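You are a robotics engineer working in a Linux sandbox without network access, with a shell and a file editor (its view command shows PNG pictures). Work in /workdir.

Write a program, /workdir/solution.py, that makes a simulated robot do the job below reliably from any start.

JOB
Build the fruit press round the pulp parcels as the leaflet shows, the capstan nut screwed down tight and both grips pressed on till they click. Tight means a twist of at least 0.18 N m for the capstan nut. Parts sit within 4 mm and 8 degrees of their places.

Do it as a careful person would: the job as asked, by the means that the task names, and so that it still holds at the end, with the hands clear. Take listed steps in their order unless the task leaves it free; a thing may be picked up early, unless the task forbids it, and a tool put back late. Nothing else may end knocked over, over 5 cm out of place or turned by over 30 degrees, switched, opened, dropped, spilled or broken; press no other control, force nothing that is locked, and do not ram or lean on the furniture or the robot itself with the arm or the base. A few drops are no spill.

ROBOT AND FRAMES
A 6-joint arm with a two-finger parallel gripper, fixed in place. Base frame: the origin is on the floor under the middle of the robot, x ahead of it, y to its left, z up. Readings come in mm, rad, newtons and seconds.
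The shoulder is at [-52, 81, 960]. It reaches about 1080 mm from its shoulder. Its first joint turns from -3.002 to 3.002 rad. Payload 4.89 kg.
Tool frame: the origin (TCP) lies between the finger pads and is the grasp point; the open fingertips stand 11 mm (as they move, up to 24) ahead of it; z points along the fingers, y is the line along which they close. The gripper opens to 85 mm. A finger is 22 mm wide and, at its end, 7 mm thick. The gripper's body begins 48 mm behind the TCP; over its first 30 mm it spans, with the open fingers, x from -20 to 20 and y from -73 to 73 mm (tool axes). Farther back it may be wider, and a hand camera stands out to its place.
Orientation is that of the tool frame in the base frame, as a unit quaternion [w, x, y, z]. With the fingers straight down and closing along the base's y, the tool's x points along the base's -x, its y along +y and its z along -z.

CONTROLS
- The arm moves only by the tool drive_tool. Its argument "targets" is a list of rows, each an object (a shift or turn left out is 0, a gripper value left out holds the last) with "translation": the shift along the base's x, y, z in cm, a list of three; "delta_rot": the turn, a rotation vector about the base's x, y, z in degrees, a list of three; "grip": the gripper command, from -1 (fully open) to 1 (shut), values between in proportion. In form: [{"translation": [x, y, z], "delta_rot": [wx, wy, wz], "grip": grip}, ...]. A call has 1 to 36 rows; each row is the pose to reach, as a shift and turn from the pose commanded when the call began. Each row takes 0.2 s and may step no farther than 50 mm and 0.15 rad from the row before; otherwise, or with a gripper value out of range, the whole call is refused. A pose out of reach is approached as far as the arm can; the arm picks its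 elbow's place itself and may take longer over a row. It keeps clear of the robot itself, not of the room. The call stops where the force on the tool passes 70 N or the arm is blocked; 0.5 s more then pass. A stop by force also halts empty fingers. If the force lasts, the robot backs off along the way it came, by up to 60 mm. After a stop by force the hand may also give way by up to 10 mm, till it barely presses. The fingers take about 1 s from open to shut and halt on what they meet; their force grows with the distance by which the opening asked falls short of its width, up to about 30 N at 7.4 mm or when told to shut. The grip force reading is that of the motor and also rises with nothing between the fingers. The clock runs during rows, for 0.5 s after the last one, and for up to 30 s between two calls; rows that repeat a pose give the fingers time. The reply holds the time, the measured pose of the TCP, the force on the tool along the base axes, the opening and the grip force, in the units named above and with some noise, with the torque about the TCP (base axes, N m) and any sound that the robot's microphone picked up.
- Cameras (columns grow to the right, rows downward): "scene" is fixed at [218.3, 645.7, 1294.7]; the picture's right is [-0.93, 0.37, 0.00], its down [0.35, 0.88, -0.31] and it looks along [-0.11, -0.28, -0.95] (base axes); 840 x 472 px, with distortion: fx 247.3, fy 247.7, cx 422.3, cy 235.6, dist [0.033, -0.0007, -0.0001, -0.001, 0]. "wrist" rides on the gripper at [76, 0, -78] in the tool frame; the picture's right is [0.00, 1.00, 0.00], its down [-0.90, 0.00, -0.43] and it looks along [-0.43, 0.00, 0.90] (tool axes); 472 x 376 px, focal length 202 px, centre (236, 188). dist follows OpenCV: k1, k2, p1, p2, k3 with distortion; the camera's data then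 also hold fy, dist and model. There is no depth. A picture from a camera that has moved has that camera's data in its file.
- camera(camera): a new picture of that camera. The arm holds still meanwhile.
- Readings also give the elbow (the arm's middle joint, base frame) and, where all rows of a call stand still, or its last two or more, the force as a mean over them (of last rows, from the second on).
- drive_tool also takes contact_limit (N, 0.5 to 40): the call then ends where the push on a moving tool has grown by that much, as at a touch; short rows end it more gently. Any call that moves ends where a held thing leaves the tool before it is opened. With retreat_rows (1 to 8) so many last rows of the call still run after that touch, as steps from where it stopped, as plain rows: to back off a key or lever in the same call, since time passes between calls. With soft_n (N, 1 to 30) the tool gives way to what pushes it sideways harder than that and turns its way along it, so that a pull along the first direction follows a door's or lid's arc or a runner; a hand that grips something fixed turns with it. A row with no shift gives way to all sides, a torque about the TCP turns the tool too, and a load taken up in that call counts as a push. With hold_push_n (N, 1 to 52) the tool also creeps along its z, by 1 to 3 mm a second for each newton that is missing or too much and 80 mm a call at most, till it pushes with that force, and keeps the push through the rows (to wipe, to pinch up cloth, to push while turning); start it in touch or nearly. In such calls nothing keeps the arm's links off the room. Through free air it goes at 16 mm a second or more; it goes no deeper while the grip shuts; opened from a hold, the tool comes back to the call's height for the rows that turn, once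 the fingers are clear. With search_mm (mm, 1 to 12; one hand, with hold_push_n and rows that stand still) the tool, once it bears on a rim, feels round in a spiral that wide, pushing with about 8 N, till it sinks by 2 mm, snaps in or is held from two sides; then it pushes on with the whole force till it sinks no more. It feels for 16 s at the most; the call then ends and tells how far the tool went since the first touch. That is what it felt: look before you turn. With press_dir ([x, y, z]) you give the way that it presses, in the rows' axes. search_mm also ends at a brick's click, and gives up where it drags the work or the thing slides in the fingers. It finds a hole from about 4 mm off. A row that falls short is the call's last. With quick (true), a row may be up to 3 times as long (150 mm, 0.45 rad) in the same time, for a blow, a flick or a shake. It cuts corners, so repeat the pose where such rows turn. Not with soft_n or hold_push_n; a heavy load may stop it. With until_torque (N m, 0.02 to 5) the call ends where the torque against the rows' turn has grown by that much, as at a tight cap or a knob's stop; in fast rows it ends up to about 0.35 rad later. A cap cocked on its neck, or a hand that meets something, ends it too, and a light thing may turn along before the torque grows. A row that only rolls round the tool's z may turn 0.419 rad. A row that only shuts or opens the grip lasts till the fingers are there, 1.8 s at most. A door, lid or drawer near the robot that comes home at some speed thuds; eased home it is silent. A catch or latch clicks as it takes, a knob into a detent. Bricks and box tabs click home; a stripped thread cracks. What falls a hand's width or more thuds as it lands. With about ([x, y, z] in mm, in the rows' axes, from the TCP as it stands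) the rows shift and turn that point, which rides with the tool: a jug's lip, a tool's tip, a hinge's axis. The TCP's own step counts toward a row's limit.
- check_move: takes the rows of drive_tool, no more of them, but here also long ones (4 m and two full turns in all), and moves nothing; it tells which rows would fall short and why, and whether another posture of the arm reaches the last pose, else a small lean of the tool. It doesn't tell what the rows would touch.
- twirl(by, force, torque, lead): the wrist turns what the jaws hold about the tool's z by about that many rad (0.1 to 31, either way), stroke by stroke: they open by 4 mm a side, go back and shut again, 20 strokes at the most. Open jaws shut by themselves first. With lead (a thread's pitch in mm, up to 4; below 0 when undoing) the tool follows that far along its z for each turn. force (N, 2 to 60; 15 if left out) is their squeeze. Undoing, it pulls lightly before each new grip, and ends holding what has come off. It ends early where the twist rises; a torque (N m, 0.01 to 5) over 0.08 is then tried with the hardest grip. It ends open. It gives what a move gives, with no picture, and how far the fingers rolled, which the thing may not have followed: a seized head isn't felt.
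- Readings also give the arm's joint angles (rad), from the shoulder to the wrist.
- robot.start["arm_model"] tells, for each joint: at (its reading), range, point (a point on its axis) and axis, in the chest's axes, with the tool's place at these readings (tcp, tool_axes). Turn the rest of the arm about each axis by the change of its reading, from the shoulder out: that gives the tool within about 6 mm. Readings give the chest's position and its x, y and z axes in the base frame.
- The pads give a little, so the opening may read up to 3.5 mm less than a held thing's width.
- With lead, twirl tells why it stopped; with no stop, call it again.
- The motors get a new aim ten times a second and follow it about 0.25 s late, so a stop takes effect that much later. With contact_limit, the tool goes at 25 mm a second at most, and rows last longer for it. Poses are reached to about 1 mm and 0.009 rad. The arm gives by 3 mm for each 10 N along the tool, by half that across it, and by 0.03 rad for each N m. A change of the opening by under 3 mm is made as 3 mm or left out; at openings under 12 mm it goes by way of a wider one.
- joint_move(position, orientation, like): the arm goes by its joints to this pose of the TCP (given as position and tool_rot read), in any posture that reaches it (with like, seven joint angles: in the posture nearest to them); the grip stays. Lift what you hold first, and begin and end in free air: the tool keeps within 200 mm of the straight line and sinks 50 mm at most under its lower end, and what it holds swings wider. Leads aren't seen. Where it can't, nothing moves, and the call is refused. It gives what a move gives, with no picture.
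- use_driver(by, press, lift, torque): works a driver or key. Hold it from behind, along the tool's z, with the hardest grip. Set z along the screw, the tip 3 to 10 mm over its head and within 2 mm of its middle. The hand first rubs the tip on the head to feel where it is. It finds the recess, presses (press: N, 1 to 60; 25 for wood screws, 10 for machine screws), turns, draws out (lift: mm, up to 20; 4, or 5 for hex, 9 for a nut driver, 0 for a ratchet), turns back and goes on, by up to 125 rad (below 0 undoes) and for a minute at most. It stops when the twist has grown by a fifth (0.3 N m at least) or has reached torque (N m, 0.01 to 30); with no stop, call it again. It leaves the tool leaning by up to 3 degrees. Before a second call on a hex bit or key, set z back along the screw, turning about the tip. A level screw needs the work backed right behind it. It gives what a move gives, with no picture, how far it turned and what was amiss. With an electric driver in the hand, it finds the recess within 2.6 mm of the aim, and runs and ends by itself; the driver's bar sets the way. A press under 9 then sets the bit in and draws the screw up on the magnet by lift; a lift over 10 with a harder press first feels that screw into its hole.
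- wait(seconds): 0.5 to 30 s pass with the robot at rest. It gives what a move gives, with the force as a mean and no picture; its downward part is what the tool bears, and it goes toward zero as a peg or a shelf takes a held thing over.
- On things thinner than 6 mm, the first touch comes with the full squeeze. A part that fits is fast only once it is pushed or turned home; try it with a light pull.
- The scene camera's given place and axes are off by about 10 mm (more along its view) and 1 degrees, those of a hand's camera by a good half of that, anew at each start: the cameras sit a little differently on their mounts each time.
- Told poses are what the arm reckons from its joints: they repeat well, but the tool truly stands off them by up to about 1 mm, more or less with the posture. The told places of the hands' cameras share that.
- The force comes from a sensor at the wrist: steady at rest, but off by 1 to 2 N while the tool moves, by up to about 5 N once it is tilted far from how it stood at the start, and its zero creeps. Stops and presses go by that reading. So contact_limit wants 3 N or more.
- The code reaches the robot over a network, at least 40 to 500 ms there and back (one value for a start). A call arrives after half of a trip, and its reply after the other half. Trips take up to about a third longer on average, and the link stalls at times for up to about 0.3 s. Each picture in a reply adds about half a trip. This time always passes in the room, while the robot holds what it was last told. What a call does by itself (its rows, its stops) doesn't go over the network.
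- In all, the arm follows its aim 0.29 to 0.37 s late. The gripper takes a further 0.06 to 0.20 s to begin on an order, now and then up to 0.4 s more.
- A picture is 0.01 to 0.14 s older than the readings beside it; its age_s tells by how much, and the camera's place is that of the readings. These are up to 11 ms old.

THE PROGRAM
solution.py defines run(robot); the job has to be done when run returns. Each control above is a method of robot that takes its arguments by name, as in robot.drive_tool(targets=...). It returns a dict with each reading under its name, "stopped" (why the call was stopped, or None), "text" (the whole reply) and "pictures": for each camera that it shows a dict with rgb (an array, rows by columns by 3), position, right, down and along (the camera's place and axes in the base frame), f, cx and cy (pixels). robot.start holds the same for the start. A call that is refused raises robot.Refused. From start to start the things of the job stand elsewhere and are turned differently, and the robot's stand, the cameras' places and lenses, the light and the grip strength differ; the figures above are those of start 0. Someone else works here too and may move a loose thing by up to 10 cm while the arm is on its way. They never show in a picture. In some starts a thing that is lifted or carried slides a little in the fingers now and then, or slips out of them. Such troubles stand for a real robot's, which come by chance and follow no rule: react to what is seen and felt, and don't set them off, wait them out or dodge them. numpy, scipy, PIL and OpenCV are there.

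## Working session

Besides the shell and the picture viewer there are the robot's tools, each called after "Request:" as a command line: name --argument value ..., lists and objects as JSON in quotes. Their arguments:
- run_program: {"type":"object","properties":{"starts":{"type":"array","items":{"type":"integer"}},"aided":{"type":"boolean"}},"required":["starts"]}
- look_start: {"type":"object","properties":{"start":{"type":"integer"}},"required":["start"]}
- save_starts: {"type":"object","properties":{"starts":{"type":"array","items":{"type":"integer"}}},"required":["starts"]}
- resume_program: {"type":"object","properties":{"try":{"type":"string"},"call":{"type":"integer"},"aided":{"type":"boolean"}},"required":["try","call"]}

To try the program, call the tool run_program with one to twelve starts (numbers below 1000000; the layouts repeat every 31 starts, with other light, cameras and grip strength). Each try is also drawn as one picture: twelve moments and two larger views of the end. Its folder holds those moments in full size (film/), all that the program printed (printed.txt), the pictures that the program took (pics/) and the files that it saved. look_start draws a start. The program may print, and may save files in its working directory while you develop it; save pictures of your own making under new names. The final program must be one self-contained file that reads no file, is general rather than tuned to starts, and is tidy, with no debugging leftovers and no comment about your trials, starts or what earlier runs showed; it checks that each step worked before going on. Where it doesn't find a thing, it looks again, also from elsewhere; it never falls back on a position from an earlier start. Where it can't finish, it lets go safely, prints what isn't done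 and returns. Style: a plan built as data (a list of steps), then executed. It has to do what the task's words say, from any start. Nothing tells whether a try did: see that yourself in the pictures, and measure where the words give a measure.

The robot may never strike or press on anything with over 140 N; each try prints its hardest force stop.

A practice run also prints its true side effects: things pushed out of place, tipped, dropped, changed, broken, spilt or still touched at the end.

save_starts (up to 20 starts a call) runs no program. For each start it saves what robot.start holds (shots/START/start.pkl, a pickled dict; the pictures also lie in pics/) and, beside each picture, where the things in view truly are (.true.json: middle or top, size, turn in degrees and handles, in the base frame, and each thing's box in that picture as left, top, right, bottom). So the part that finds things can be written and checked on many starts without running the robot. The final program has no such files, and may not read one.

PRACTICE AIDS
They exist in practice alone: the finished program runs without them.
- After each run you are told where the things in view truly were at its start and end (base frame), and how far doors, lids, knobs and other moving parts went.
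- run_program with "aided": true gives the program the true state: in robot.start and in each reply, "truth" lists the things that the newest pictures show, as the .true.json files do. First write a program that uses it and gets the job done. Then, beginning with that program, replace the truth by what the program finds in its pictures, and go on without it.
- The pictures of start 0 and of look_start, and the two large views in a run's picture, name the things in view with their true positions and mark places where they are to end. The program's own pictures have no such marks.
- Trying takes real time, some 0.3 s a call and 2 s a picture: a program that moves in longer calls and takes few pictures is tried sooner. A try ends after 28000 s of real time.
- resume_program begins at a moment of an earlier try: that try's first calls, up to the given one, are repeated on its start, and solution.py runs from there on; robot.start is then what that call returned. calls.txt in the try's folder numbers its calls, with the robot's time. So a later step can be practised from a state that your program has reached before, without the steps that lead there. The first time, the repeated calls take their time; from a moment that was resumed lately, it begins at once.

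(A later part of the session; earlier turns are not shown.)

```bash
cd /workdir; cat src/a_geom.py src/b_parts.py
```

```text
"""Builds the fruit press: finds the parts with the wrist camera and fits them in the leaflet's order."""
import itertools
import re
from collections import namedtuple
from functools import cached_property, lru_cache

import cv2
import numpy as np
from numpy.linalg import inv as inverse
from scipy.spatial import ConvexHull, cKDTree
from scipy.spatial.transform import Rotation

# ---------------------------------------------------------------- poses (4 x 4, mm and rad)

DEG = np.pi / 180
AHEAD, LEFT, UP = np.eye(3)


def shift(x=0.0, y=0.0, z=0.0):
    pose = np.eye(4)
    pose[:3, 3] = x, y, z
    return pose


def turn(x=0.0, y=0.0, z=0.0):
    pose = np.eye(4)
    pose[:3, :3] = cv2.Rodrigues(np.array([x, y, z], float))[0]
    return pose


def twist(six):
    return shift(*six[:3]) @ turn(*six[3:6])


def apply(pose, points):
    return np.asarray(points, float) @ pose[:3, :3].T + pose[:3, 3]


def rotvec(pose):
    return Rotation.from_matrix(pose[:3, :3]).as_rotvec()


def heading(pose):
    return np.arctan2(pose[1, 0], pose[0, 0])


def wrap(angle):
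    return (angle + np.pi) % (2 * np.pi) - np.pi


def norm(vector):
    return np.linalg.norm(vector, axis=-1)


def unit(vector):
    return vector / np.maximum(norm(vector), 1e-9)[..., None]


def about(point, change):
    """A change of pose made about a point."""
    return shift(*point) @ change @ shift(*-np.asarray(point))


def levelling(direction):
    """The least turn that makes this direction point up."""
    axis = np.cross(direction, UP)
    return turn(*unit(axis + (1e-8, 0, 0)) * np.arctan2(norm(axis), direction[2]))


def directions(count):
    """Directions spread evenly all round."""
    z, angle = 1 - (2 * np.arange(count) + 1) / count, np.arange(count) * np.pi * (3 - np.sqrt(5))
    return np.c_[np.sqrt(1 - z * z) * np.cos(angle), np.sqrt(1 - z * z) * np.sin(angle), z]


def gap(a, b):
    """Level distance between the origins of two poses."""
    return norm(a[:2, 3] - b[:2, 3])


def near(a, b, distance, angle):
    """Whether two poses differ by less than this distance and this angle."""
    return norm(a[:3, 3] - b[:3, 3]) < distance and (a[:3, :3] * b[:3, :3]).sum() > 1 + 2 * np.cos(angle)


def mean_pose(poses):
    changes = inverse(poses[0]) @ np.array(poses)
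    return poses[0] @ twist(np.mean([[*change[:3, 3], *rotvec(change)] for change in changes], 0))


# ---------------------------------------------------------------- shapes made of convex solids

def box(x0, x1, y0, y1, z0, z1):
    return np.array(list(itertools.product((x0, x1), (y0, y1), (z0, z1))), float)


def arc(radius, start=0.0, end=360.0, count=37):
    angles = np.linspace(start, end, count) * DEG
    return radius * np.c_[np.cos(angles), np.sin(angles)]


def prism(outline, *heights):
    return np.array([(x, y, z) for z in heights for x, y in outline], float)


def lathe(profile, x=0.0, y=0.0, count=37):
    return np.vstack([prism(arc(r, count=count)[:-1] + (x, y), z) for r, z in profile])


def ring(radius, z, x=0.0, y=0.0):
    return prism(arc(radius, count=int(np.clip(2 * radius, 13, 73))) + (x, y), z)


def spun(solid, degrees):
    return apply(turn(z=degrees * DEG), solid)


def faces_of(solid):
    faces = ConvexHull(solid).equations
    return faces[np.unique(faces.round(4), axis=0, return_index=True)[1]]


def depth_outside(solids_faces, points):
    """About how far each point lies outside the nearest of the convex solids; below 0 inside."""
    return np.min([(points @ faces[:, :-1].T + faces[:, -1]).max(1) for faces in solids_faces], 0)


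class Shape:
    """Convex solids; hollow ones hide nothing, unseen ones only take up room; lines lie on top faces, bands on sides."""

    def __init__(self, solids, hollow=(), lines=(), bands=(), unseen=(), crease=28.0, step=2.0):
        self.solids, self.filled = list(solids) + list(hollow), list(solids) + list(unseen)
        self.faces = [faces_of(solid) for solid in solids]
        self.corners = np.vstack(self.solids + list(lines) + list(bands))
        edges, first = [], 0
        for solid in self.solids:
            hull = ConvexHull(solid)
            for one, others in enumerate(hull.neighbors):
                for other in others[others > one]:
                    left, right = hull.equations[one, :3], hull.equations[other, :3]
                    if left @ right < 0.9999:
                        ends = np.intersect1d(hull.simplices[one], hull.simplices[other])
                        edges.append((*(ends + first), *left, *right, left @ right < np.cos(crease * DEG)))
            first += len(solid)
        for number, line in enumerate([*lines, *bands]):
            facing = [UP if number < len(lines) else np.cross(run, UP) for run in np.diff(line, axis=0)]
            edges += [(first + i, first + i + 1, *normal, *normal, True) for i, normal in enumerate(facing)]
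            first += len(line)
        edges = np.array(edges)
        ends = edges[:, :2].astype(int)
        lengths = norm(self.corners[ends[:, 1]] - self.corners[ends[:, 0]])
        counts = np.maximum(1, np.round(lengths / step)).astype(int)
        self.share = np.concatenate([(np.arange(n) + 0.5) / n for n in counts])[:, None]
        self.ends, edges = np.repeat(ends, counts, 0), np.repeat(edges, counts, 0)
        start, end = self.corners[self.ends[:, 0]], self.corners[self.ends[:, 1]]
        self.points = start + self.share * (end - start)
        self.tangents = (end - start) / norm(end - start)[:, None]
        self.left, self.right, self.sharp = edges[:, 2:5], edges[:, 5:8], edges[:, 8] > 0
        self.middle = (self.corners.min(0) + self.corners.max(0)) / 2
        self.radius = norm(self.corners - self.middle).max()

    @cached_property
    def skin(self):
        """Points spread over the whole surface."""
        cell = 3.0 if self.radius < 200 else 12.0
        points = [self.points]
        for solid in self.filled:
            for triangle in solid[ConvexHull(solid).simplices]:
                count = int(norm(triangle - np.roll(triangle, 1, 0)).max() / cell) + 1
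                points.append(np.array([(i, j, count - i - j) for i in range(count + 1)
                                        for j in range(count + 1 - i)]) @ triangle / count)
        points = np.vstack(points)
        return points[np.unique(np.round(points / cell), axis=0, return_index=True)[1]]

    @cached_property
    def skin_tree(self):
        return cKDTree(self.skin)

    @cached_property
    def hull(self):
        return self.corners[ConvexHull(self.corners).vertices]

    @cached_property
    def centre_of_mass(self):
        grid = np.random.default_rng(0).uniform(self.corners.min(0), self.corners.max(0), (20000, 3))
        return grid[depth_outside(self.faces, grid) < 0].mean(0)

    def settle(self, ups):
        """For each direction that points up when the shape is let go on a table, the one that does at rest."""
        corners = self.hull - self.centre_of_mass
        for step in np.r_[np.full(500, 1.0), np.linspace(1, 0, 60)] * DEG:
            lever = corners[(ups @ corners.T).argmin(1)]
            ups = unit(ups + step * unit(lever - (lever * ups).sum(1, keepdims=True) * ups))
        return ups

    def edges_facing(self, eye):
        """Indices of the edge points that lie on a crease or on the outline, seen from the eye."""
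        rays = eye - self.points
        left, right = (rays * self.left).sum(1) > 0, (rays * self.right).sum(1) > 0
        return np.flatnonzero((left != right) | (self.sharp & left))

    def hides(self, eye, points, swell):
        """Which points the solids, swollen by so many mm, hide from the eye."""
        hidden = np.zeros(len(points), bool)
        rays = points - eye
        along = np.clip(rays @ (self.middle - eye) / (rays * rays).sum(1), 0, 1)
        near = np.flatnonzero(norm(eye + along[:, None] * rays - self.middle) < self.radius + 3)
        for faces in self.faces if len(near) else ():
            start = points[near] @ faces[:, :3].T + faces[:, 3] - swell
            slope = faces[:, :3] @ eye + faces[:, 3] - swell - start
            cross = -start / np.where(np.abs(slope) < 1e-9, 1e-9, slope)
            enter = np.where(slope < 0, cross, 0).max(1).clip(0)
            leave = np.where(slope >= 0, cross, 1).min(1)
            hidden[near] |= enter < leave
        return hidden


def hand_solids(opening):
    """The gripper's pads and links at this opening, then its body and camera, in the tool frame."""
    side = opening / 2
    reach = np.sqrt(57.5 ** 2 - (side - 5.7) ** 2)
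    swing = np.arctan2(37, 44) - np.arctan2(side - 5.7, reach)
    tip, joint = reach - 33.2, np.array([side + 7.5, reach - 77.5])
    outer = joint + (18, -6.5)
    knuckle = np.array([30.6, -83.5]) + turn(z=swing)[:2, :2] @ (31.5, -3.7)

    def link(half_width, *pivots):
        return [(x, *(pivot + rim)) for x in (-half_width, half_width)
                for pivot in pivots for rim in arc(6.5, 0, 315, 8)]

    pad = [(x, side + y, tip + z) for x in (-11, 11) for y, z in ((0, 0), (7, 0), (13, -30), (13, -38), (0, -38))]
    finger = [pad, link(13.5, joint, outer), link(19.5, joint, np.array([13.2, -77.5])),
              link(13.5, outer, knuckle), link(8, knuckle, np.array([30.6, -83.5]))]
    camera = [(x, y, z) for y in (-15, 15) for x, z in ((68, -93), (93, -81), (105, -106), (80, -118))]
    stalk = [(x, y, z) for y in (-7, 7) for x, z in ((30, -136), (30, -122), (80, -100), (80, -114))]
    body = [np.vstack([box(-16, 16, -22, 22, -50, -48), box(-16, 16, -41, 41, -92, -76)]),
            lathe([(39, -290), (39, -98), (30, -88)], count=13), box(-57, -30, -19, 19, -126, -83), camera, stalk]
    fingers = [np.array(part) * (1, sign, 1) for part in finger for sign in (1, -1)]
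    return fingers + [np.array(part, float) for part in body]


# ---------------------------------------------------------------- the parts, each in its own frame

FLOOR, SPINDLE_TOP = 56.0, 212.0
EYE_X, EYE_Y, EYE_TOP, STAVE = 83.7, 11.6, 80.0, 25.0
PIN_X, ARM_TOP, PIN_TOP = 55.5, 10.2, 25.0
PRONG = 29.0


def pan_shape():
    lug = [(x, y, z) for y in (-7, 7) for x, z in ((70.8, FLOOR), (79.2, FLOOR), (79.2, 64.2), (74.2, 64.2))]
    rib = [(x, y, z) for x in (61.2, 72.3) for y, z in ((-1.3, FLOOR), (1.3, FLOOR), (0, 64.7))]
    spout = [(side * x, -y, z) for side in (1, -1)
             for x, y, z in ((16.7, 97, 65), (13.7, 97, 54), (11.1, 127, 56.2), (9.1, 127, 48))]
    spindle = lathe([(6.9, FLOOR), (6.9, 208), (4.5, SPINDLE_TOP)], count=25)
    leg = np.vstack([lathe([(7, 10)], 98, 0, 9), lathe([(8, 52)], 78, 0, 9)])
    feet = [spun(solid, 45 + 90 * k) for solid in (lathe([(13, 0), (8, 12)], 98, 0, 9), leg) for k in range(4)]
    return Shape([spindle, np.array(spout)] + [spun(lug, 45 + 90 * k) for k in range(4)] + [spun(rib, 0), spun(rib, 180)],
                 hollow=[lathe([(94, 52.8), (98.4, 67.1)], count=73)], lines=[ring(94.3, 67.1)],
                 unseen=feet + [lathe([(94, 52), (94, FLOOR)])])


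def washer_shape(radius, thickness, hub, height):
    return Shape([lathe([(radius, 0), (radius, thickness)], count=49), lathe([(hub, thickness), (hub, height)])],
                 lines=[ring(7.8, height)], step=1.5)


def parcel_shape():
    def outline(inset):
        start = np.arcsin((19.6 + inset) / (55.5 - inset)) / DEG
        bow = arc(55.5 - inset, start, 180 - start, 21)
        return np.vstack([bow, [(bow[-1, 0] + 3.6, 14.5 + inset), (bow[0, 0] - 3.6, 14.5 + inset)]]) - (0, 35)
    layers = ((3.7, 0), (1.1, 1.8), (0, 6.1))
    return Shape([np.vstack([prism(outline(inset), z, 58 - z) for inset, z in layers])], crease=80)


def half_shape():
    def stave(k):
        start, end = 90 + STAVE * k - 10.75 - 1.6 * (k == -3), 90 + STAVE * k + 10.75 + 1.6 * (k == 3)
        return prism(np.vstack([arc(69.3, start, end, 5), arc(60.6, end, start, 2)]) - (0, 40), 0, 84.8)
    eyes = [lathe([(8.5, 56.1), (8.5, EYE_TOP)], x, EYE_Y - 40, 25) for x in (EYE_X, -EYE_X)]
    return Shape([stave(k) for k in range(-3, 4)] + eyes,
                 lines=[ring(5.7, EYE_TOP, x, EYE_Y - 40) for x in (EYE_X, -EYE_X)],
                 bands=[prism(arc(71.05, 2.55, 177.45, 29) - (0, 40), z) for z in (14.65, 28.4, 61.85, 74.65)])


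def board_shape():
    def tooth(*section):
        return np.array([(x, y, z) for y in (-8.1, 8.1) for x, z in section], float)
    outer = tooth((38.6, 29.2), (39.7, 35), (42.3, 35), (42.3, 29.2))
    return Shape([prism(arc(58, 1.5, 178.5, 25) - (0, 29.5), 0, 11.5), box(-42.3, 42.3, -8.1, 8.1, 11.5, 29.2),
                  tooth((-9.1, 29.2), (-8.8, 35), (8.8, 35), (9.1, 29.2)), outer, outer * (-1, 1, 1)])


def nut_shape():
    ends = [lathe([(radius, low), (radius, high)], x, 0, 21) for x in (PIN_X, -PIN_X)
            for radius, low, high in ((10.8, 0, ARM_TOP), (3.2, ARM_TOP, PIN_TOP))]
    return Shape([lathe([(14.7, 0), (14.7, 28)]), box(-PIN_X, PIN_X, -6.9, 6.9, 0.1, ARM_TOP - 0.1)] + ends,
                 lines=[ring(7.5, 28)], step=1.5)


def staple_shape():
    prongs = [lathe([(1.2, 0), (2.4, 2.5), (2.4, PRONG)], x, 0, 17) for x in (EYE_Y, -EYE_Y)]
    return Shape([box(-17.3, 17.3, -3.6, 3.6, PRONG, 50)] + prongs, step=1.0)


SHAPES = {
    "pan": pan_shape(),
    "disc": washer_shape(58.5, 3.5, 12.4, 36),
    "parcel": parcel_shape(),
    "half": half_shape(),
    "staple": staple_shape(),
    "holder": Shape([box(-30, 30, -35, 35, 0, 20)]),
    "board": board_shape(),
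    "block": Shape([box(-45.8, 45.8, -11.85, 11.85, 0.2, 23.7)]),
    "plate": washer_shape(42, 5.9, 15.9, 18),
    "nut": nut_shape(),
    "grip": Shape([lathe([(9.6, 0), (10.55, 14), (11.7, 30.5), (11.4, 36), (9.55, 41.3)], count=25)], crease=40, step=1.0),
}
SHAPES["bowl"] = Shape(SHAPES["pan"].solids[:1], hollow=SHAPES["pan"].solids[-1:], lines=[ring(94.3, 67.1)])
RACK_SEATS = [shift(0, y, 4) for y in (20, -20)]
SHAPES["rack"] = Shape(SHAPES["holder"].solids + [apply(seat, SHAPES["staple"].solids[0]) for seat in RACK_SEATS])
SHAPES["leaflet"] = Shape([np.array([(x, y, z) for y in (-217, 217) for x, z in ((0, 0), (147, 273), (190, 0))], float)], step=9)

# How many times a part looks the same in a turn about its z axis; round ones count as ROUND.
ROUND = 24
SYMMETRY = {"disc": ROUND, "plate": ROUND, "grip": ROUND, "block": 2, "staple": 2, "nut": 2, "rack": 2, "holder": 2}
# How a part lies on the table where it does not stand on its base.
LYING = {"grip": shift(0, 21, 9.6) @ turn(x=86.1 * DEG)}
# Turns that put another face up and still leave a part the same.
FLIPS = {"parcel": [about((0, 0, 29), turn(y=np.pi))],
         "block": [about((0, 0, 11.95), turn(x=k * np.pi / 2)) for k in (1, 2, 3)]}
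# Changes of pose that leave a part's outline much the same.
LOOKALIKES = {"half": [shift(y=-40) @ turn(z=side * STAVE * DEG) @ shift(y=40) for side in (1, -1)],
              "grip": [inverse(LYING["grip"]) @ turn(z=np.pi) @ LYING["grip"]]}
# Colours as (mean, spread) of log red/green, log green/blue and log red, all relative to the table top.
RED = ((0.95, 0.06, -0.15), (0.33, 0.08, 0.5))
PINE = ((0.26, 0.43, 0.0), (0.07, 0.11, 0.28))
BRASS = ((0.32, 1.1, 0.0), (0.14, 0.3, 0.35))
IRON = ((0.05, -0.03, -1.25), (0.07, 0.09, 0.36))
COLOURS = {
    "pan": [RED],
    "nut": [RED],
    "parcel": [((0.14, 0.21, 0.05), (0.045, 0.055, 0.22))],
    "half": [((0.37, 0.5, -0.3), (0.07, 0.12, 0.38)), ((0.15, 0.12, -1.25), (0.12, 0.18, 0.25))],
    "board": [PINE],
    "holder": [PINE],
    "rack": [PINE, BRASS],
    "staple": [BRASS],
    "block": [((0.42, 0.32, -0.6), (0.075, 0.09, 0.36))],
    "plate": [IRON],
    "grip": [((0.46, 0.38, 0.0), (0.12, 0.17, 0.2))],
    "leaflet": [((0.45, 0.2, -0.3), (0.17, 0.17, 0.6)), ((0.2, 0.2, -0.1), (0.05, 0.1, 0.5))],
}


def coloured(kind):
    """The solids that have the part's colour: all but the pan's spindle and the staple's prongs."""
    return SHAPES[kind].solids[{"pan": slice(1, None), "staple": slice(1)}.get(kind, slice(None))]


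def lying(kind):
    return LYING.get(kind, np.eye(4))


def alike(kind, pose):
    """The poses, turned about its z axis, in which the part looks just the same."""
    count = SYMMETRY.get(kind, 1)
    return [pose @ turn(z=2 * np.pi * k / count) for k in range(count)]


def tidiest(kind, pose):
    """Of the poses in which the part looks just the same, the one nearest to how it is laid out."""
    poses = alike(kind, pose) if kind in LYING else [pose] + [pose @ flip for flip in FLIPS.get(kind, ())]
    return max(poses, key=lambda same: same[2, :3] @ lying(kind)[2, :3])


@lru_cache(maxsize=None)
def rests_of(kind):
    """The directions in a part that point up when it rests on a table, on one side or another."""
    rests = [lying(kind)[2, :3]]
    for up in SHAPES[kind].settle(directions(150)):
        if (np.array(rests) @ up).max() < np.cos(12 * DEG):
            rests.append(up)
    return np.array(rests)
```

```bash
cd /workdir; cat src/c_fit.py src/d_find.py
```

```text
# ---------------------------------------------------------------- fitting shapes to pictures

class View:
    """A wrist picture with the told place of its camera and the state of the hand."""

    def __init__(self, picture, tool, opening):
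        self.rgb = np.ascontiguousarray(picture["rgb"])
        self.focal, self.centre = picture["f"], np.array([picture["cx"], picture["cy"]]) - 0.5
        self.told = shift(*picture["position"])
        axes = np.c_[picture["right"], picture["down"], picture["along"]]
        self.told[:3, :3] = Rotation.from_matrix(axes).as_matrix()
        self.camera, self.tool, self.opening = self.told, tool, opening
        self.hand = Shape(hand_solids(opening)[:10], step=50)
        mix = np.array([[0.3, 0.5, 0.2], [0.8, -0.8, 0], [0, 0.6, -0.6]], np.float32)
        self.tones = self.rgb.astype(np.float32) @ mix.T
        self.maps = {}

    def project(self, points, camera=None):
        local = apply(inverse(self.camera if camera is None else camera), points)
        return local[..., :2] / np.maximum(local[..., 2:], 1.0) * self.focal + self.centre

    def inside(self, pixels, margin=3):
        return ((pixels > margin) & (pixels < np.array(self.rgb.shape[1::-1]) - 1 - margin)).all(-1)

    def on_level(self, pixels, z):
        """Where the rays through these pixels meet the level plane at height z."""
        flat = (np.asarray(pixels, float) - self.centre) / self.focal
        rays = np.concatenate([flat, np.ones_like(flat[..., :1])], -1) @ self.camera[:3, :3].T
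        return self.camera[:3, 3] + rays * (z - self.camera[2, 3]) / np.minimum(rays[..., 2:], -1e-3)

    def visible(self, shape, pose, others=()):
        """Indices of the shape's edge points that this picture should show."""
        eye = self.camera[:3, 3]
        index = shape.edges_facing(apply(inverse(pose), eye))
        index = index[self.inside(self.project(apply(pose, shape.points[index])))]
        screens = [(shape, pose, -0.15), (self.hand, self.tool, 1.2)] + [(*other, 0.3) for other in others]
        for screen, place, swell in screens:
            points = apply(inverse(place) @ pose, shape.points[index])
            index = index[~screen.hides(apply(inverse(place), eye), points, swell)]
        return index

    def find_edges(self, points, tangents, reach):
        """Looks across each expected edge; gives the best edge's pixel, the normal and the edge's contrast."""
        pixels = self.project(points)
        along = self.project(points + 0.5 * tangents) - pixels
        foreshortened = norm(along) < 0.1 * self.focal / norm(points - self.camera[:3, 3])
        along /= norm(along)[:, None] + 1e-9
        normals = along[:, ::-1] * (1, -1)
        offsets = np.arange(-np.ceil(reach) - 1.5, np.ceil(reach) + 1.6, 0.5)
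        grid = pixels[:, None] + offsets[:, None] * normals[:, None]
        profile = sum(cv2.remap(self.tones, (grid + side * along[:, None]).astype(np.float32), None,
                                cv2.INTER_CUBIC, borderMode=cv2.BORDER_REPLICATE) for side in (-1, 0, 1)) / 3
        slope = norm(profile[:, 2:] - profile[:, :-2])
        before, here, after = slope[:, :-2], slope[:, 1:-1], slope[:, 2:]
        offsets = offsets[2:-2]
        merit = np.where((here >= before) & (here > after), np.sqrt(here), 0) * np.exp(-(offsets / reach) ** 2)
        best = (np.arange(len(points)), merit.argmax(1))
        bend = np.minimum(before[best] - 2 * here[best] + after[best], -1e-6)
        offset = offsets[best[1]] + np.clip(0.25 * (before[best] - after[best]) / bend, -0.5, 0.5)
        contrast = np.where((merit[best] > 0) & ~foreshortened, here[best], 0)
        return pixels + offset[:, None] * normals, normals, contrast


def fit_edges(scene, spread, reaches):
    """Finds the numbers x, each expected within its spread of 0, that lay the shapes on the pictures' edges.

    scene(x) lists (view, camera pose, shape, shape's pose, other shapes that may hide it).
    Gives x, the share of the expected edge points that were found and their count.
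    """
    spread = np.asarray(spread, float)
    x, agreement, count = np.zeros(len(spread)), 0.0, 0
    for reach in reaches:
        found = []
        for view, camera, shape, pose, others in scene(x):
            view.camera = camera
            index = view.visible(shape, pose, others)
            found.append((index, *view.find_edges(apply(pose, shape.points[index]),
                                                  shape.tangents[index] @ pose[:3, :3].T, reach))
                         if len(index) else (index, np.zeros((0, 2)), np.zeros((0, 2)), np.zeros(0)))
        contrast = np.concatenate([entry[3] for entry in found])
        count = len(contrast)
        if count < 12:
            return x, 0.0, count
        trust = contrast ** 2 / (contrast ** 2 + 8.0 ** 2)

        def misses(values):
            return np.concatenate([((view.project(apply(pose, shape.points[index]), camera) - pixels) * normals).sum(1)
                                   for (view, camera, shape, pose, _), (index, pixels, normals, _)
                                   in zip(scene(values), found)])

        miss = misses(x)
        slopes = np.array([(misses(x + 1e-3 * step) - miss) * 1e3 for step in np.diag(spread)]).T
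        change, scale = np.zeros(len(x)), max(0.35, 0.25 * reach)
        for _ in range(6):
            weight = trust / (1 + ((miss + slopes @ change) / scale) ** 2) / (3 * scale) ** 2
            normal = slopes.T @ (slopes * weight[:, None]) + np.eye(len(x))
            change = -np.linalg.solve(normal, slopes.T @ (weight * miss) + x / spread)
        x = x + change * spread
        agreement = np.mean(trust * (np.abs(miss + slopes @ change) < 0.7))
    return x, agreement, count


# ---------------------------------------------------------------- finding parts in pictures

class Thing:
    """Something on the table or on the press, with the pose it is believed to have and the place it was fitted to."""

    def __init__(self, kind, pose, score=1.0):
        self.kind, self.pose, self.score = kind, pose, score
        self.shape, self.place = SHAPES[kind], np.eye(4)

    @property
    def middle(self):
        return apply(self.pose, self.shape.middle)

    @property
    def top(self):
        return apply(self.pose, self.shape.hull)[:, 2].max()

    @property
    def bottom(self):
        return apply(self.pose, self.shape.hull)[:, 2].min()

    @property
    def lean(self):
        """How far the part is tipped from the way it is laid out."""
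        return np.arccos(min(1.0, self.pose[2, :3] @ lying(self.kind)[2, :3]))


def screens(things):
    return [(thing.shape, thing.pose) for thing in things]


def nudged(pose, dx, dy, dz, yaw, roll=0.0, pitch=0.0):
    moved = turn(roll, pitch, yaw) @ pose
    moved[:3, 3] = pose[:3, 3] + (dx, dy, dz)
    return moved


def silhouette(view, solids, pose, corner=(0, 0), size=None):
    mask = np.zeros(view.rgb.shape[:2] if size is None else (size, size), np.float32)
    for solid in solids:
        outline = np.clip(view.project(apply(pose, solid)) - corner, -4000, 4000)
        cv2.fillConvexPoly(mask, cv2.convexHull((outline * 8).astype(np.int32)), 1.0, cv2.LINE_8, 3)
    return mask


def fringe(mask, width):
    return cv2.dilate(mask, cv2.getStructuringElement(cv2.MORPH_ELLIPSE, (2 * width + 1,) * 2)) - mask


def table_tint(view):
    """The commonest nearly grey tint in the picture, as log red/green and log green/blue."""
    logs = np.log(view.rgb[:230].reshape(-1, 3) + 4.0)
    tints = -np.diff(logs[(logs[:, 1] > 4.3) & (logs.max(1) < 5.5)])
    counts, bins, _ = np.histogram2d(*tints.T, bins=50, range=[(-0.25, 0.25)] * 2)
    peak = np.unravel_index(cv2.GaussianBlur(counts, None, 1.5).argmax(), counts.shape)
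    return bins[list(peak)] + 0.005


class Finder:
    """Finds parts that rest on the table, by colour, outline and edges."""

    def __init__(self, table, tint):
        self.table, self.tint, self.top = table, tint, faces_of(arc(2000))

    def likeness(self, view, kind):
        """How much each pixel looks like the part, from 0 to 1, and NaN where the hand is in the way."""
        if kind not in view.maps:
            logs = np.log(view.rgb.astype(np.float32) + 4)
            tint = -np.diff(logs) - self.tint.astype(np.float32)
            free = cv2.dilate(silhouette(view, hand_solids(view.opening)[:11], view.tool), np.ones((5, 5))) == 0
            grey = free & (np.abs(tint).max(-1) < 0.06) & (logs[..., 1] > 4.2)
            light = logs[..., 0] - (np.median(logs[..., 0][grey]) if grey.any() else 5.1)
            if kind == "table":
                like = (np.abs(tint).max(-1) < 0.11) & (light > -1.0)
            elif kind == "disc":
                dots = cv2.morphologyEx(light, cv2.MORPH_BLACKHAT, np.ones((7, 7)))
                plain = (np.abs(cv2.blur(tint, (5, 5)) - (0.04, 0.01)).max(-1) < 0.09) & (cv2.blur(light, (7, 7)) > -0.6)
                like = np.clip(cv2.blur(cv2.dilate(dots, np.ones((7, 7))) * plain, (5, 5)) * 4 - 0.25, 0, 1)
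            else:
                colour = np.dstack([tint, light])
                like = np.max([1 / (1 + ((((colour - mean) / spread) ** 2).sum(-1) / 6) ** 3)
                               for mean, spread in COLOURS[kind]], 0)
            view.maps[kind] = np.where(free, like, np.nan).astype(np.float32)
        return view.maps[kind]

    def at_points(self, views, kind, points):
        """The likeness at a grid of points in the room, averaged over the pictures that show them."""
        values = np.array([cv2.remap(self.likeness(view, kind), view.project(points).astype(np.float32), None,
                                     cv2.INTER_NEAREST, borderValue=np.nan) for view in views])
        return np.nansum(values, 0) / (np.isfinite(values).sum(0) + 0.3)

    def grid(self, centre, span, height, cell=3.0):
        steps = np.arange(-span, span, cell)
        x, y = np.meshgrid(centre[0] + steps, centre[1] + steps)
        return np.dstack([x, y, np.full_like(x, self.table + height)])

    def resting(self, kind, point, yaw):
        return shift(point[0], point[1], self.table) @ turn(z=yaw) @ lying(kind)

    def find_top(self, views, centre):
        """Outlines the table top, so that the floor is not taken for a part."""
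        points = self.grid(centre, 900, 0, 6.0)
        bare = cv2.morphologyEx((self.at_points(views, "table", points) > 0.6).astype(np.uint8), cv2.MORPH_OPEN, np.ones((5, 5)))
        _, labels, stats, _ = cv2.connectedComponentsWithStats(bare)
        if len(stats) > 1:
            outline = points[labels == 1 + stats[1:, cv2.CC_STAT_AREA].argmax(), :2].astype(np.float32)
            self.top = faces_of(cv2.approxPolyDP(cv2.convexHull(outline), 6, True)[:, 0])

    def likely_spots(self, views, kind, centre, span, count, heights=None):
        """The places where a patch of the part's colour and size stands out."""
        extent = np.ptp(apply(lying(kind), SHAPES[kind].corners), axis=0)
        size = 0.11 * np.sqrt(extent[0] * extent[1])
        points, patch = 0.0, -np.inf
        for height in heights or [{"pan": FLOOR, "disc": 3}.get(kind, 0.6 * extent[2])]:
            level = self.grid(centre, span, height)
            over_top = depth_outside([self.top], level[..., :2].reshape(-1, 2)).reshape(level.shape[:2]) < 0
            like = (self.at_points(views, kind, level) * over_top).astype(np.float32)
            blob = cv2.GaussianBlur(like, None, size) - cv2.GaussianBlur(like, None, 2.2 * size)
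            points, patch = np.where((blob > patch)[..., None], level, points), np.maximum(blob, patch)
        peaks = (patch >= cv2.dilate(patch, np.ones((int(3 * size),) * 2))) & (patch > 0.05)
        peaks &= norm(points[..., :2] - SHOULDER[:2]) < FARTHEST
        return points[peaks][np.argsort(-patch[peaks])][:count]

    def shown(self, view, kind, point):
        """The share of the point's surroundings that the picture shows."""
        around = np.asarray(point) + prism(arc(0.7 * SHAPES[kind].radius, count=13), 0)[None]
        return np.isfinite(cv2.remap(self.likeness(view, kind), view.project(around).astype(np.float32), None,
                                     cv2.INTER_NEAREST, borderValue=np.nan)).mean()

    def best_views(self, views, kind, point, least=0.6):
        """The pictures that show the surroundings of the point, the clearest first."""
        ranked = []
        for view in views:
            ray = view.camera[:3, 3] - point
            shown = self.shown(view, kind, point)
            if shown > least:
                ranked.append((shown ** 3 * ray[2] / (ray @ ray), view))
        return [view for _, view in sorted(ranked, key=lambda entry: -entry[0])]

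    def sweep(self, view, kind, point):
        """Slides and turns the part's outline over the picture near the point; gives the best distinct poses."""
        shape = SHAPES[kind]
        scale = view.focal / norm(view.camera[:3, 3] - point)
        centre = view.project(point).round()
        half, play = int(1.5 * shape.radius * scale) + 8, int((8 + 0.4 * min(shape.radius, 100)) * scale) + 2
        patch = cv2.warpAffine(self.likeness(view, kind), np.c_[np.eye(2), half + play - centre], (2 * (half + play) + 1,) * 2,
                               flags=cv2.INTER_NEAREST, borderValue=np.nan)
        patch = np.nan_to_num(patch, nan=0.3)
        repeats = 1 if kind in LYING else SYMMETRY.get(kind, 1)
        tries = []
        for yaw in np.arange(0, 2 * np.pi / repeats, 10 * DEG if repeats < ROUND else 7):
            pose = self.resting(kind, point, yaw)
            mask = silhouette(view, coloured(kind), pose, centre - half, 2 * half + 1)
            rim = fringe(mask, max(2, int(7 * scale)))
            match = cv2.matchTemplate(patch, mask / (mask.sum() + 1) - rim / (rim.sum() + 1), cv2.TM_CCORR)
            _, score, _, spot = cv2.minMaxLoc(match)
            moved = view.on_level([centre, centre + spot - play], point[2])
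            tries.append((score, shift(*moved[1] - moved[0]) @ pose))
        scores = np.array([score for score, _ in tries])
        peaks = np.flatnonzero((scores >= np.roll(scores, 1)) & (scores >= np.roll(scores, -1))
                               & (scores > max(0.25, scores.max() - 0.12)))
        return [tries[i][1] for i in sorted(peaks, key=lambda i: -scores[i])[:3]]

    def contrast(self, view, kind, pose):
        """How much more the inside of the part's outline looks like it than the fringe outside does."""
        like, mask = self.likeness(view, kind), silhouette(view, coloured(kind), pose)
        inner, outer = (like[(area > 0) & np.isfinite(like)] for area in (mask, fringe(mask, 4)))
        return inner.mean() - outer.mean() if len(inner) and len(outer) else 0.0

    def rated(self, views, kind, pose):
        """The part that fits the pictures near this pose, scored by its edges and its colour."""
        fitted, agreement, _ = refine(views, kind, pose, (8, 8, 0.7, 0.15), (6, 4, 3, 2, 1.5))
        if agreement < 0.6 and SHAPES[kind].radius > 50:
            fitted, agreement, _ = max((fitted, agreement, 0), refine(views, kind, pose, (14, 14, 0.7, 0.2), (15, 12, 9, 6, 3, 1.5)),
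                                       key=lambda fit: fit[1])
        contrast = np.mean([self.contrast(view, kind, fitted) for view in views])
        return Thing(kind, fitted, agreement + 0.5 * contrast if agreement > 0.3 and contrast > 0.2 else 0.0)

    def best_fit(self, views, kind, poses):
        """The best scoring part near one of these poses or near a pose that looks like it."""
        best = max((self.rated(views, kind, pose) for pose in poses), key=lambda thing: thing.score)
        for _ in range(3 if best.score else 0):
            rivals = [self.rated(views, kind, best.pose @ change) for change in LOOKALIKES.get(kind, ())]
            rival = max([best] + rivals, key=lambda thing: thing.score)
            if rival is best:
                break
            best = rival
        return best

    def find(self, views, kind, centre, span, count=9):
        """Everything within the span of the centre that may be such a part, the likeliest first."""
        found = []
        for spot in self.likely_spots(views, kind, centre, span, count):
            chosen = self.best_views(views, kind, spot)[:3]
            poses = self.sweep(chosen[0], kind, spot) if chosen else []
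            if poses:
                found.append(self.best_fit(chosen, kind, poses))
        return sorted((thing for thing in found if thing.score > 0.55), key=lambda thing: -thing.score)

    def blank_out(self, view, kind, things):
        """Leaves the known things that have the part's colour out of the picture."""
        like = self.likeness(view, kind)
        for thing in things:
            mask = (silhouette(view, thing.shape.solids, thing.pose) > 0) & np.isfinite(like)
            if mask.any() and like[mask].mean() > 0.2:
                like[cv2.dilate(mask.astype(np.uint8), np.ones((5, 5))) > 0] = np.nan

    def match_outlines(self, view, kind, point, attitudes):
        """Slides the part's outline in each attitude over the picture; gives the scores and the rays to the best places."""
        shape, solids, half, play = SHAPES[kind], coloured(kind), 30, 14
        zoom = 22 * norm(view.camera[:3, 3] - point) / (view.focal * shape.radius)
        centre = view.project(point)
        like = cv2.GaussianBlur(np.nan_to_num(self.likeness(view, kind), nan=0.3), None, 0.4 / zoom)
        patch = cv2.warpAffine(like, np.c_[zoom * np.eye(2), half + play - zoom * centre], (2 * (half + play) + 1,) * 2, borderValue=0.3)
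        corners = (np.vstack(solids) - shape.middle) @ attitudes[:, :3, :3].transpose(0, 2, 1) + point
        outlines = (8 * np.clip(half + zoom * (view.project(corners) - centre), -500, 500)).astype(np.int32)
        splits, scores, pixels = np.cumsum([len(solid) for solid in solids])[:-1], [], []
        for outline in outlines:
            mask = np.zeros((2 * half + 1,) * 2, np.float32)
            for piece in np.split(outline, splits):
                cv2.fillConvexPoly(mask, cv2.convexHull(piece), 1.0, cv2.LINE_8, 3)
            rim = fringe(mask, 3)
            _, score, _, spot = cv2.minMaxLoc(cv2.matchTemplate(patch, mask / (mask.sum() + 1) - rim / (rim.sum() + 1), cv2.TM_CCORR))
            scores.append(score)
            pixels.append(centre + (np.array(spot) - play) / zoom)
        return np.array(scores), unit(view.on_level(pixels, 0.0) - view.camera[:3, 3])

    def tumbled_poses(self, views, kind, point):
        """Poses near the point, any side up, in which the part's outline matches the pictures; the best first."""
        shape, rests = SHAPES[kind], rests_of(kind)
        ups = np.vstack([rests, directions(60)])
        if SYMMETRY.get(kind) == ROUND:
            ups = ups[np.unique(np.round(np.arccos(ups[:, 2]) / (10 * DEG)), return_index=True)[1]]
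        attitudes = np.array([turn(z=yaw * DEG) @ levelling(up) for up in ups for yaw in range(0, 360, 15)])
        scores, rays = map(np.array, zip(*(self.match_outlines(view, kind, point, attitudes) for view in views)))
        eyes = np.array([view.camera[:3, 3] for view in views])[:, None, :, None]
        across = np.eye(3) - rays[..., None] * rays[..., None, :]
        middles = np.linalg.solve(across.sum(0) + 1e-3 * np.eye(3), (across @ eyes).sum(0) + 1e-3 * point[:, None])
        scores = scores.mean(0) - 0.5 * norm((across @ (middles - eyes))[..., 0]).mean(0) / shape.radius
        poses = []
        for index in np.argsort(-scores)[:150]:
            pose = tidiest(kind, shift(*middles[index, :, 0]) @ attitudes[index] @ shift(*-shape.middle))
            pose = raised(pose, max(0, self.table - apply(pose, shape.hull)[:, 2].min()))
            same = alike(kind, pose)
            if scores[index] > 0.15 and not any(near(one, other, np.inf, 20 * DEG) for one in same for other in poses[:12]):
                poses.append(pose)
        return poses[:12]

    def rated_freely(self, views, kind, pose, known, spread=(6, 6, 6, 0.2, 0.2, 0.2), reaches=(8, 6, 4, 3, 2, 1.5)):
        """The part that fits the pictures near this pose, free to tip, scored by its edges and its colour."""
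        shape = SHAPES[kind]
        middle = apply(pose, shape.middle)
        nearby = [other for other in known if norm(other.middle - middle) < other.shape.radius + shape.radius + 50]

        def scene(x):
            return [(view, view.camera, shape, about(middle, twist(x)) @ pose, screens(nearby)) for view in views]
        x, agreement, _ = fit_edges(scene, spread, reaches)
        pose = about(middle, twist(x)) @ pose
        contrast = np.mean([self.contrast(view, kind, pose) for view in views])
        thing = Thing(kind, pose)
        sunk = max(0, self.table - 2 - thing.bottom)
        at_rest = thing.bottom < self.table + 6 and (rests_of(kind) @ pose[2, :3]).max() > np.cos(15 * DEG)
        steady = at_rest or any(touch(thing, other) for other in nearby)
        thing.score = agreement + 0.5 * contrast - 0.03 * sunk - (0 if steady else 0.25) if contrast > 0.15 else 0.0
        return thing

    def find_fallen(self, views, kind, centre, span, known):
        """The likeliest such part round the centre, whichever way it lies and whatever it lies on."""
        for view in views:
            self.blank_out(view, kind, known)
        found = [Thing(kind, np.eye(4), 0.0)]
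        found += [self.rated_freely(self.best_views(views, kind, thing.middle, 0.2)[:3], kind, thing.pose, known)
                  for thing in self.find(views, kind, centre, span, 3) if kind != "staple"]
        for spot in self.likely_spots(views, kind, centre, span, 4, (6, 20, 40, 65, 95, 125, 150, 175, 200)):
            chosen = self.best_views(views, kind, spot, 0.2)[:3]
            if len(chosen) > 1 and max(thing.score for thing in found) < 0.95:
                found += [self.rated_freely(chosen, kind, pose, known) for pose in self.tumbled_poses(chosen, kind, spot)]
        best = max(found, key=lambda thing: thing.score)
        for _ in range(3 if best.score else 0):
            rivals = [self.rated_freely(views, kind, best.pose @ change, known) for change in LOOKALIKES.get(kind, ())]
            best = max([best] + rivals, key=lambda thing: thing.score)
        best.pose = tidiest(kind, best.pose)
        if best.score and best.lean < 12 * DEG:
            level = about(best.middle, levelling(best.pose[:3, :3] @ lying(kind)[2, :3])) @ best.pose
            level = self.rated_freely(views, kind, level, known, (3, 3, 3, 1e-6, 1e-6, 0.1), (4, 3, 2, 1.5))
            best = level if level.score > best.score - 0.08 else best
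        if best.bottom < self.table + 2.5:
            best.pose = raised(best.pose, self.table - best.bottom)
        return best

    def find_leaflet(self, views, pan):
        """The leaflet's stand behind the pan, told by its three rows of four drawings."""
        out = bearing(pan[:3, 3])
        centre = pan[:3, 3] + 250 * np.array([np.cos(out), np.sin(out), 0])
        rows = [(back, cv2.GaussianBlur(self.at_points(views, "leaflet", self.grid(centre, 600, height, 6.0)), None, 1.5))
                for back, height in ((22, 41), (64, 119), (105, 195))]
        best = (0.2, None)
        for yaw in out + np.arange(-60, 61, 3) * DEG:
            total = np.zeros((100, 100))
            for back, like in rows:
                for side in range(-4, 5):
                    x, y = 50 + np.round(turn(z=yaw)[:2, :2] @ (back, 52.5 * side) / 6).astype(int)
                    total += like[y:y + 100, x:x + 100] * (1 / 12 if side % 2 else -1 / 15)
            if total.max() > best[0]:
                y, x = np.unravel_index(total.argmax(), total.shape)
                best = (total.max(), self.resting("leaflet", centre + (6 * x - 300, 6 * y - 300, 0), yaw))
        return None if best[1] is None else Thing("leaflet", best[1], best[0])


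def refine(views, kind, pose, spread, reaches, others=()):
    """Shifts a part and turns it (with four spreads, about the upright only) until its edges fit the pictures."""
    def scene(x):
        return [(view, view.camera, SHAPES[kind], nudged(pose, *x), others) for view in views]
    x, agreement, count = fit_edges(scene, spread, reaches)
    return nudged(pose, *x), agreement, count


def touch(one, other):
    """Whether two things are so close that one may be resting on the other."""
    return other.shape.skin_tree.query(apply(inverse(other.pose) @ one.pose, one.shape.skin[::2]))[0].min() < 7


def overlap(one, other):
    """Whether two things would take up the same room."""
    if norm(one.middle - other.middle) > one.shape.radius + other.shape.radius:
        return False
    return any((depth_outside(a.shape.faces, apply(inverse(a.pose) @ b.pose, b.shape.skin[::3])) < -1.5).mean() > 0.03
               for a, b in ((one, other), (other, one))) or norm(one.middle - other.middle) < 12


def choose(candidates, wanted, known):
    """Picks the best candidates, as many of each kind as are wanted, that leave room for each other."""
    chosen = []
    for thing in sorted(candidates, key=lambda thing: -thing.score):
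        if (sum(other.kind == thing.kind for other in chosen) < wanted.count(thing.kind)
                and not any(overlap(thing, other) for other in known + chosen)):
            chosen.append(thing)
    return chosen
```

```bash
cd /workdir; cat src/e_arm.py; cat src/x9.py src/xd.py src/x6.py
```

```text
# ---------------------------------------------------------------- the arm

SHOULDER = np.array([60.0, 0.0, 960.0])
UPPER_ARM, FOREARM, WRIST_SIDE, WRIST_LINK, TOOL_LENGTH = 425.0, 392.0, 134.0, 100.0, 242.0
ROLL_LIMIT, FARTHEST = 2.92, 1150.0
FINGERS_DOWN = turn(y=np.pi)


class Trouble(Exception):
    """A step can't be done."""


class Setback(Trouble):
    """Something went wrong that another go may mend."""


def wrist_axes(position, pointing):
    """The wrist's centre, the axis of the lifting joints and the wrist's middle link, for a TCP and finger direction."""
    centre = position - TOOL_LENGTH * pointing
    x, y, _ = centre - SHOULDER
    swivel = np.arctan2(y, x) - np.arcsin(min(1.0, WRIST_SIDE / np.hypot(x, y)))
    side = np.array([-np.sin(swivel), np.cos(swivel), 0.0])
    link = np.cross(pointing, side)
    return centre, side, link / norm(link)


class Posture:
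    """How the arm stands, elbow up, with the tool at a pose."""

    def __init__(self, tool):
        centre, side, link = wrist_axes(tool[:3, 3], tool[:3, 2])
        wrist = centre - WRIST_LINK * link - WRIST_SIDE * side
        span = norm(wrist - SHOULDER)
        self.roll = np.arctan2(np.cross(-link, tool[:3, 0]) @ tool[:3, 2], -link @ tool[:3, 0])
        self.slack = UPPER_ARM + FOREARM - span
        self.possible = self.slack > 2.5 and span > 260 and abs(self.roll) < ROLL_LIMIT and abs(tool[:3, 2] @ side) < 0.86
        out = (wrist - SHOULDER) / span
        ahead = (span ** 2 + UPPER_ARM ** 2 - FOREARM ** 2) / (2 * span)
        elbow = SHOULDER + ahead * out + np.sqrt(max(0.0, UPPER_ARM ** 2 - ahead ** 2)) * np.cross(out, side)
        corner = wrist + WRIST_SIDE * side
        self.links = [(elbow + 3 * side, wrist + 3 * side, 65), (wrist, corner, 44), (corner - 30 * link, centre, 43),
                      (elbow, elbow + 150 * side, 70)]


def bearing(point):
    return np.arctan2(point[1] - SHOULDER[1], point[0] - SHOULDER[0])


def distance_out(point):
    return norm(np.asarray(point)[:2] - SHOULDER[:2])


def polar(angle, radius, z):
    return np.array([SHOULDER[0] + radius * np.cos(angle), radius * np.sin(angle), z])


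def hand_pose(point, yaw, tilt=0.0):
    """The tool at a point, its camera on the side away from yaw, its fingers tilted towards yaw."""
    return shift(*point) @ turn(z=yaw) @ turn(y=-tilt) @ FINGERS_DOWN


def raised(pose, by):
    return shift(z=by) @ pose


def within_reach(pose):
    """The pose, drawn in towards the robot as far as it has to be."""
    for _ in range(12):
        lack = 2.7 - Posture(pose).slack
        if lack < 0.1:
            break
        pose = shift(*(SHOULDER - polar(bearing(pose[:3, 3]), lack, SHOULDER[2]))) @ pose
    return pose


def path(start, end, step=45.0):
    """Poses from start to end that swing round the robot and keep the last joint within its range."""
    ends = [np.array([bearing(pose[:3, 3]), distance_out(pose[:3, 3]), pose[2, 3], *pose[:3, 2], Posture(pose).roll])
            for pose in (start, end)]

    def at(share):
        blend = ends[0] + share * (ends[1] - ends[0])
        pose = shift(*polar(*blend[:3]))
        pointing = blend[3:6] / norm(blend[3:6])
        link = wrist_axes(pose[:3, 3], pointing)[2]
        pose[:3, :3] = np.c_[-link, np.cross(link, pointing), pointing]
        return within_reach(pose @ turn(z=blend[6]))

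    probes = [at(share) for share in np.linspace(0, 1, 9)]
    rows = 8 * max(max(norm(a[:3, 3] - b[:3, 3]) / step, norm(rotvec(inverse(a) @ b)) / 0.125)
                   for a, b in zip(probes, probes[1:]))
    count = max(1, int(np.ceil(rows)))
    return [at((i + 1) / count) for i in range(count)]


class Arm:
    """The robot's controls in terms of poses, with the latest readings."""

    def __init__(self, robot):
        self.robot = robot
        self.mount_error, self.clicks, self.dropped = np.eye(4), 0, False
        self.read(robot.start)
        self.aim, self.doubt, self.asked_opening = self.tool, 1.0, self.opening
        self.mounts = [inverse(self.tool) @ View(robot.start["pictures"]["wrist"], self.tool, self.opening).told]

    def read(self, reply):
        w, x, y, z = reply["tool_rot"]
        self.tool = shift(*reply["position"])
        self.tool[:3, :3] = Rotation.from_quat([x, y, z, w]).as_matrix()
        text = reply.get("text", "")
        self.opening = reply["opening"]
        self.stopped = reply.get("stopped") or ("the arm leant on something" if "leant on" in text else None)
        self.clicks += bool(re.search(r"heard:.*(snap|click)", text))
        self.dropped |= "left the tool" in (self.stopped or "")

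    @property
    def gripping(self):
        return self.opening > self.asked_opening + 2.5

    @property
    def mount(self):
        """The camera's told pose in the tool frame, averaged to get rid of the readings' rounding."""
        return mean_pose(self.mounts)

    def look(self):
        view = View(self.robot.camera(camera="wrist")["pictures"]["wrist"], self.tool, self.opening)
        if len(self.mounts) < 20:
            self.mounts.append(inverse(self.tool) @ view.told)
        self.tool = view.tool = view.told @ inverse(self.mount)
        view.camera = view.told @ self.mount_error
        return view

    def follow(self, poses, opening=None, **options):
        """Drives through the poses; tells whether it got to the last one."""
        for first in range(0, len(poses), 36):
            batch = poses[first:first + 36]
            rows = [{"translation": ((pose[:3, 3] - self.aim[:3, 3]) / 10).tolist(),
                     "delta_rot": (rotvec(pose @ inverse(self.aim)) / DEG).tolist()} for pose in batch]
            if opening is not None:
                rows[0]["grip"], self.asked_opening = float(np.clip(1 - opening / 42.5, -1, 1)), opening
            try:
                self.read(self.robot.drive_tool(targets=rows, **options))
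            except self.robot.Refused as refusal:
                raise Setback(f"a move was refused: {refusal}") from refusal
            if self.stopped:
                self.forget_aim(batch[0] if norm(rotvec(inverse(batch[0]) @ batch[-1])) < 0.02 else self.tool)
                return False
            self.aim = batch[-1]
        return True

    def forget_aim(self, turned_like=None):
        """After a stop, takes the measured place for the commanded one."""
        self.aim, self.doubt = (self.tool if turned_like is None else turned_like).copy(), 4.0
        self.aim[:3, 3] = self.tool[:3, 3]

    def move(self, *targets, opening=None, step=45.0):
        """Goes through free air to each target in turn."""
        poses = [self.aim]
        for target in targets:
            poses += path(poses[-1], target, step)
        if not self.follow(poses[1:], opening):
            raise Setback("the arm was stopped: " + self.stopped)
        gain = max(0.15, self.doubt / (self.doubt + 1))
        offset = inverse(self.aim) @ self.tool
        self.aim, self.doubt = self.aim @ twist(gain * np.r_[offset[:3, 3], rotvec(offset)]), gain

    def feel(self, target, limit, slow_start=0.0, slow_end=6.0):
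        """Goes straight to the target, slowest at both ends; tells whether something pushed back on the way."""
        start, length = self.aim, norm(target[:3, 3] - self.aim[:3, 3])
        change, done, poses = rotvec(target @ inverse(start)), 0.0, []
        while done < length or not poses:
            done += 1.5 if done < slow_start or done > length - slow_end - 5 else 5.0
            share = min(1.0, done / max(length, 1e-6))
            poses.append(turn(*share * change) @ start)
            poses[-1][:3, 3] = start[:3, 3] + share * (target[:3, 3] - start[:3, 3])
        return not self.follow(poses, contact_limit=limit)

    def press_down(self, force, **options):
        """Bears down with this force for a second, or for as long as a search takes."""
        before = self.aim
        self.follow([before] * 5, hold_push_n=force, press_dir=[0, 0, -1], **options)
        self.forget_aim(before)

    def twirl(self, **options):
        """Turns what is between the fingers; tells whether it got tight."""
        self.read(self.robot.twirl(**options))
        self.asked_opening = self.opening
        self.forget_aim()
        return "torque" in (self.stopped or "")

    def set_opening(self, opening):
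        self.follow([self.aim], opening)

    def rest(self):
        self.read(self.robot.wait(seconds=0.5))

    def aimed_at(self, point, yaw, elevation, distance):
        """The tool pose from which the camera looks at the point, towards yaw and down by the elevation."""
        camera = shift(*point) @ turn(z=yaw) @ turn(y=elevation + np.pi / 2) @ turn(z=np.pi / 2) @ shift(z=-distance)
        return camera @ inverse(self.mount)

# practice only: topples parts and stands them up again
_RNG = np.random.default_rng(int(time.time() * 1000) if "time" in dir() else None)
def _topple(job, thing, lean, low):
    scene, arm = job.scene, job.arm; room = scene.room(thing)
    move = best_transfer(room, thing, None, [g for g in grasps_of(thing.kind) if -.8 < g[1][2, 2] < -.65]) if thing.kind != "grip" else Move()
    move = move if move.thing else best_transfer(room, thing, None, grasps_of(thing.kind))
    if not move.thing: return False
    job.take(move); grasp = inverse(scene.hold); bulk = scene.bulk(85); want = _RNG.uniform(lean - 25, lean + 25) * DEG; poses = []
    for k in range(1500):
        point = room.clearings[_RNG.integers(2)][0]
        tool = hand_pose((0, 0, 0), bearing(point) + _RNG.uniform(-.8, .8), _RNG.uniform(40, 88) * DEG) @ turn(z=_RNG.uniform(0, 6.3))
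        tool = shift(*point, 0) @ shift(*-apply(tool @ scene.hold, thing.shape.middle)) @ tool
        tool = raised(tool, room.table + low - apply(tool, bulk.corners)[:, 2].min())
        if awkwardness(tool) < 5 and abs(tool[2, 1]) < .5: poses.append((abs(Thing(thing.kind, tool @ scene.hold).lean - want), tool @ scene.hold))
    for _, pose in sorted(poses, key=lambda e: e[0]):
        if room.crowding(pose @ grasp, 85, back=-60 * (pose @ grasp)[:3, 2]) < np.inf and room.gaps(pose, part_bulk(thing.kind)).min() > 10: break
    else:
        job.put_back(); return False
    scene.go(pose @ grasp); arm.set_opening(85.0); thing.pose = pose; scene.held = None
    arm.move(arm.aim @ shift(z=-60)); job.rise(room.table + 120); scene.mislay(thing); job.part = job.move = None
    return True
def _drill(job, kind, count, lean, low):
    scene = job.scene; job.failed = []; moves = 0
    thing = min((t for t in scene.loose if t.kind == kind), key=lambda t: abs(distance_out(t.middle) - 650))
    twins = [t for t in scene.loose if t.kind == kind and t is not thing]
    for t in twins: scene.loose.remove(t); scene.obstacles.append(t)
    for n in range(count):
        try:
            thing = scene.parts(kind)[0]; job.part = job.move = None
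            if thing.lean < SLIGHT_LEAN and thing.bottom < scene.finder.table + 3:
                _log("DRILL", kind, "stands after", moves); moves = 0; job.failed = []
                if n > count - 2 or not _topple(job, thing, lean, low): break
                continue
            move = job.choose_move(kind); moves += 1
            if isinstance(move, Push): job.push(move); continue
            _log("DRILL", kind, "up", thing.pose[2, :3].round(2).tolist(), "tip", apply(move.grasp, (0, 0, tip_at(move.width))).round(), "pointing", move.grasp[:3, 2].round(2).tolist(), "to up", move.target[2, :3].round(2).tolist(), "drop %.0f" % (Thing(move.thing.kind, move.target).bottom - scene.finder.table))
            job.take(move); job.put_down(move.target); job.failed.append(move.grasp)
        except Setback: job.recover()
        except Trouble: break
    for t in twins: scene.obstacles.remove(t); scene.loose.append(t)
def _drills(job):
    key = min(DRILLS, key=lambda k: abs(k - job.scene.axis[0, 3]))
    for a in DRILLS[key]: _drill(job, *a)
PLAN = PLAN[:1] + [("drill", _drills)]
DRILLS = {778: [("disc", 9, 125, 12), ("board", 9, 120, 12)], 715: [("plate", 9, 125, 12), ("nut", 9, 120, 12)], 651: [("board", 9, 100, 12), ("disc", 9, 125, 12)],
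          682: [("nut", 9, 100, 12), ("plate", 9, 125, 12)], 624: [("grip", 8, 80, 12), ("half", 10, 100, 12)], 577: [("half", 10, 110, 12), ("grip", 8, 80, 12)]}


# practice only: lets the held part go at a random moment of a carry
_follow = Arm.follow
_DROP = dict(rng=None, count={}, plan=None, held=None)
def _dropping(arm, poses, opening=None, **options):
    job = _D['job']; held = job.scene.held if job else None
    if _DROP['rng'] is None and job and job.scene.press: _DROP['rng'] = np.random.default_rng(int(abs(job.arm.mount_error[0, 3]) * 1e4))
    if held is not None and len(poses) > 4 and not options and opening is None and _DROP['held'] is not job.move and sys._getframe(2).f_code.co_name == 'go' and sys._getframe(3).f_code.co_name != 'put_back':
        rng, n = _DROP['rng'], _DROP['count'].get(held.kind, 0); _DROP['held'] = job.move
        if rng.random() < (.75, .45, .15, 0)[min(n, 3)]:
            _DROP['count'][held.kind] = n + 1; k = rng.integers(2, len(poses) + 1)
            _follow(arm, poses[:k])
            if not arm.dropped:
                _log('DROP', held.kind, 'row %d/%d' % (k, len(poses)), 'bottom %.0f' % (apply(arm.tool @ job.scene.hold, held.shape.hull)[:, 2].min() - job.scene.finder.table), 'from axis %.0f' % gap(arm.tool, job.scene.axis))
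                _follow(arm, [arm.aim] * 2, min(85, arm.opening + 25)); arm.dropped, arm.stopped = True, 'test drop'
            return False
    return _follow(arm, poses, opening, **options)
Arm.follow = _dropping
```

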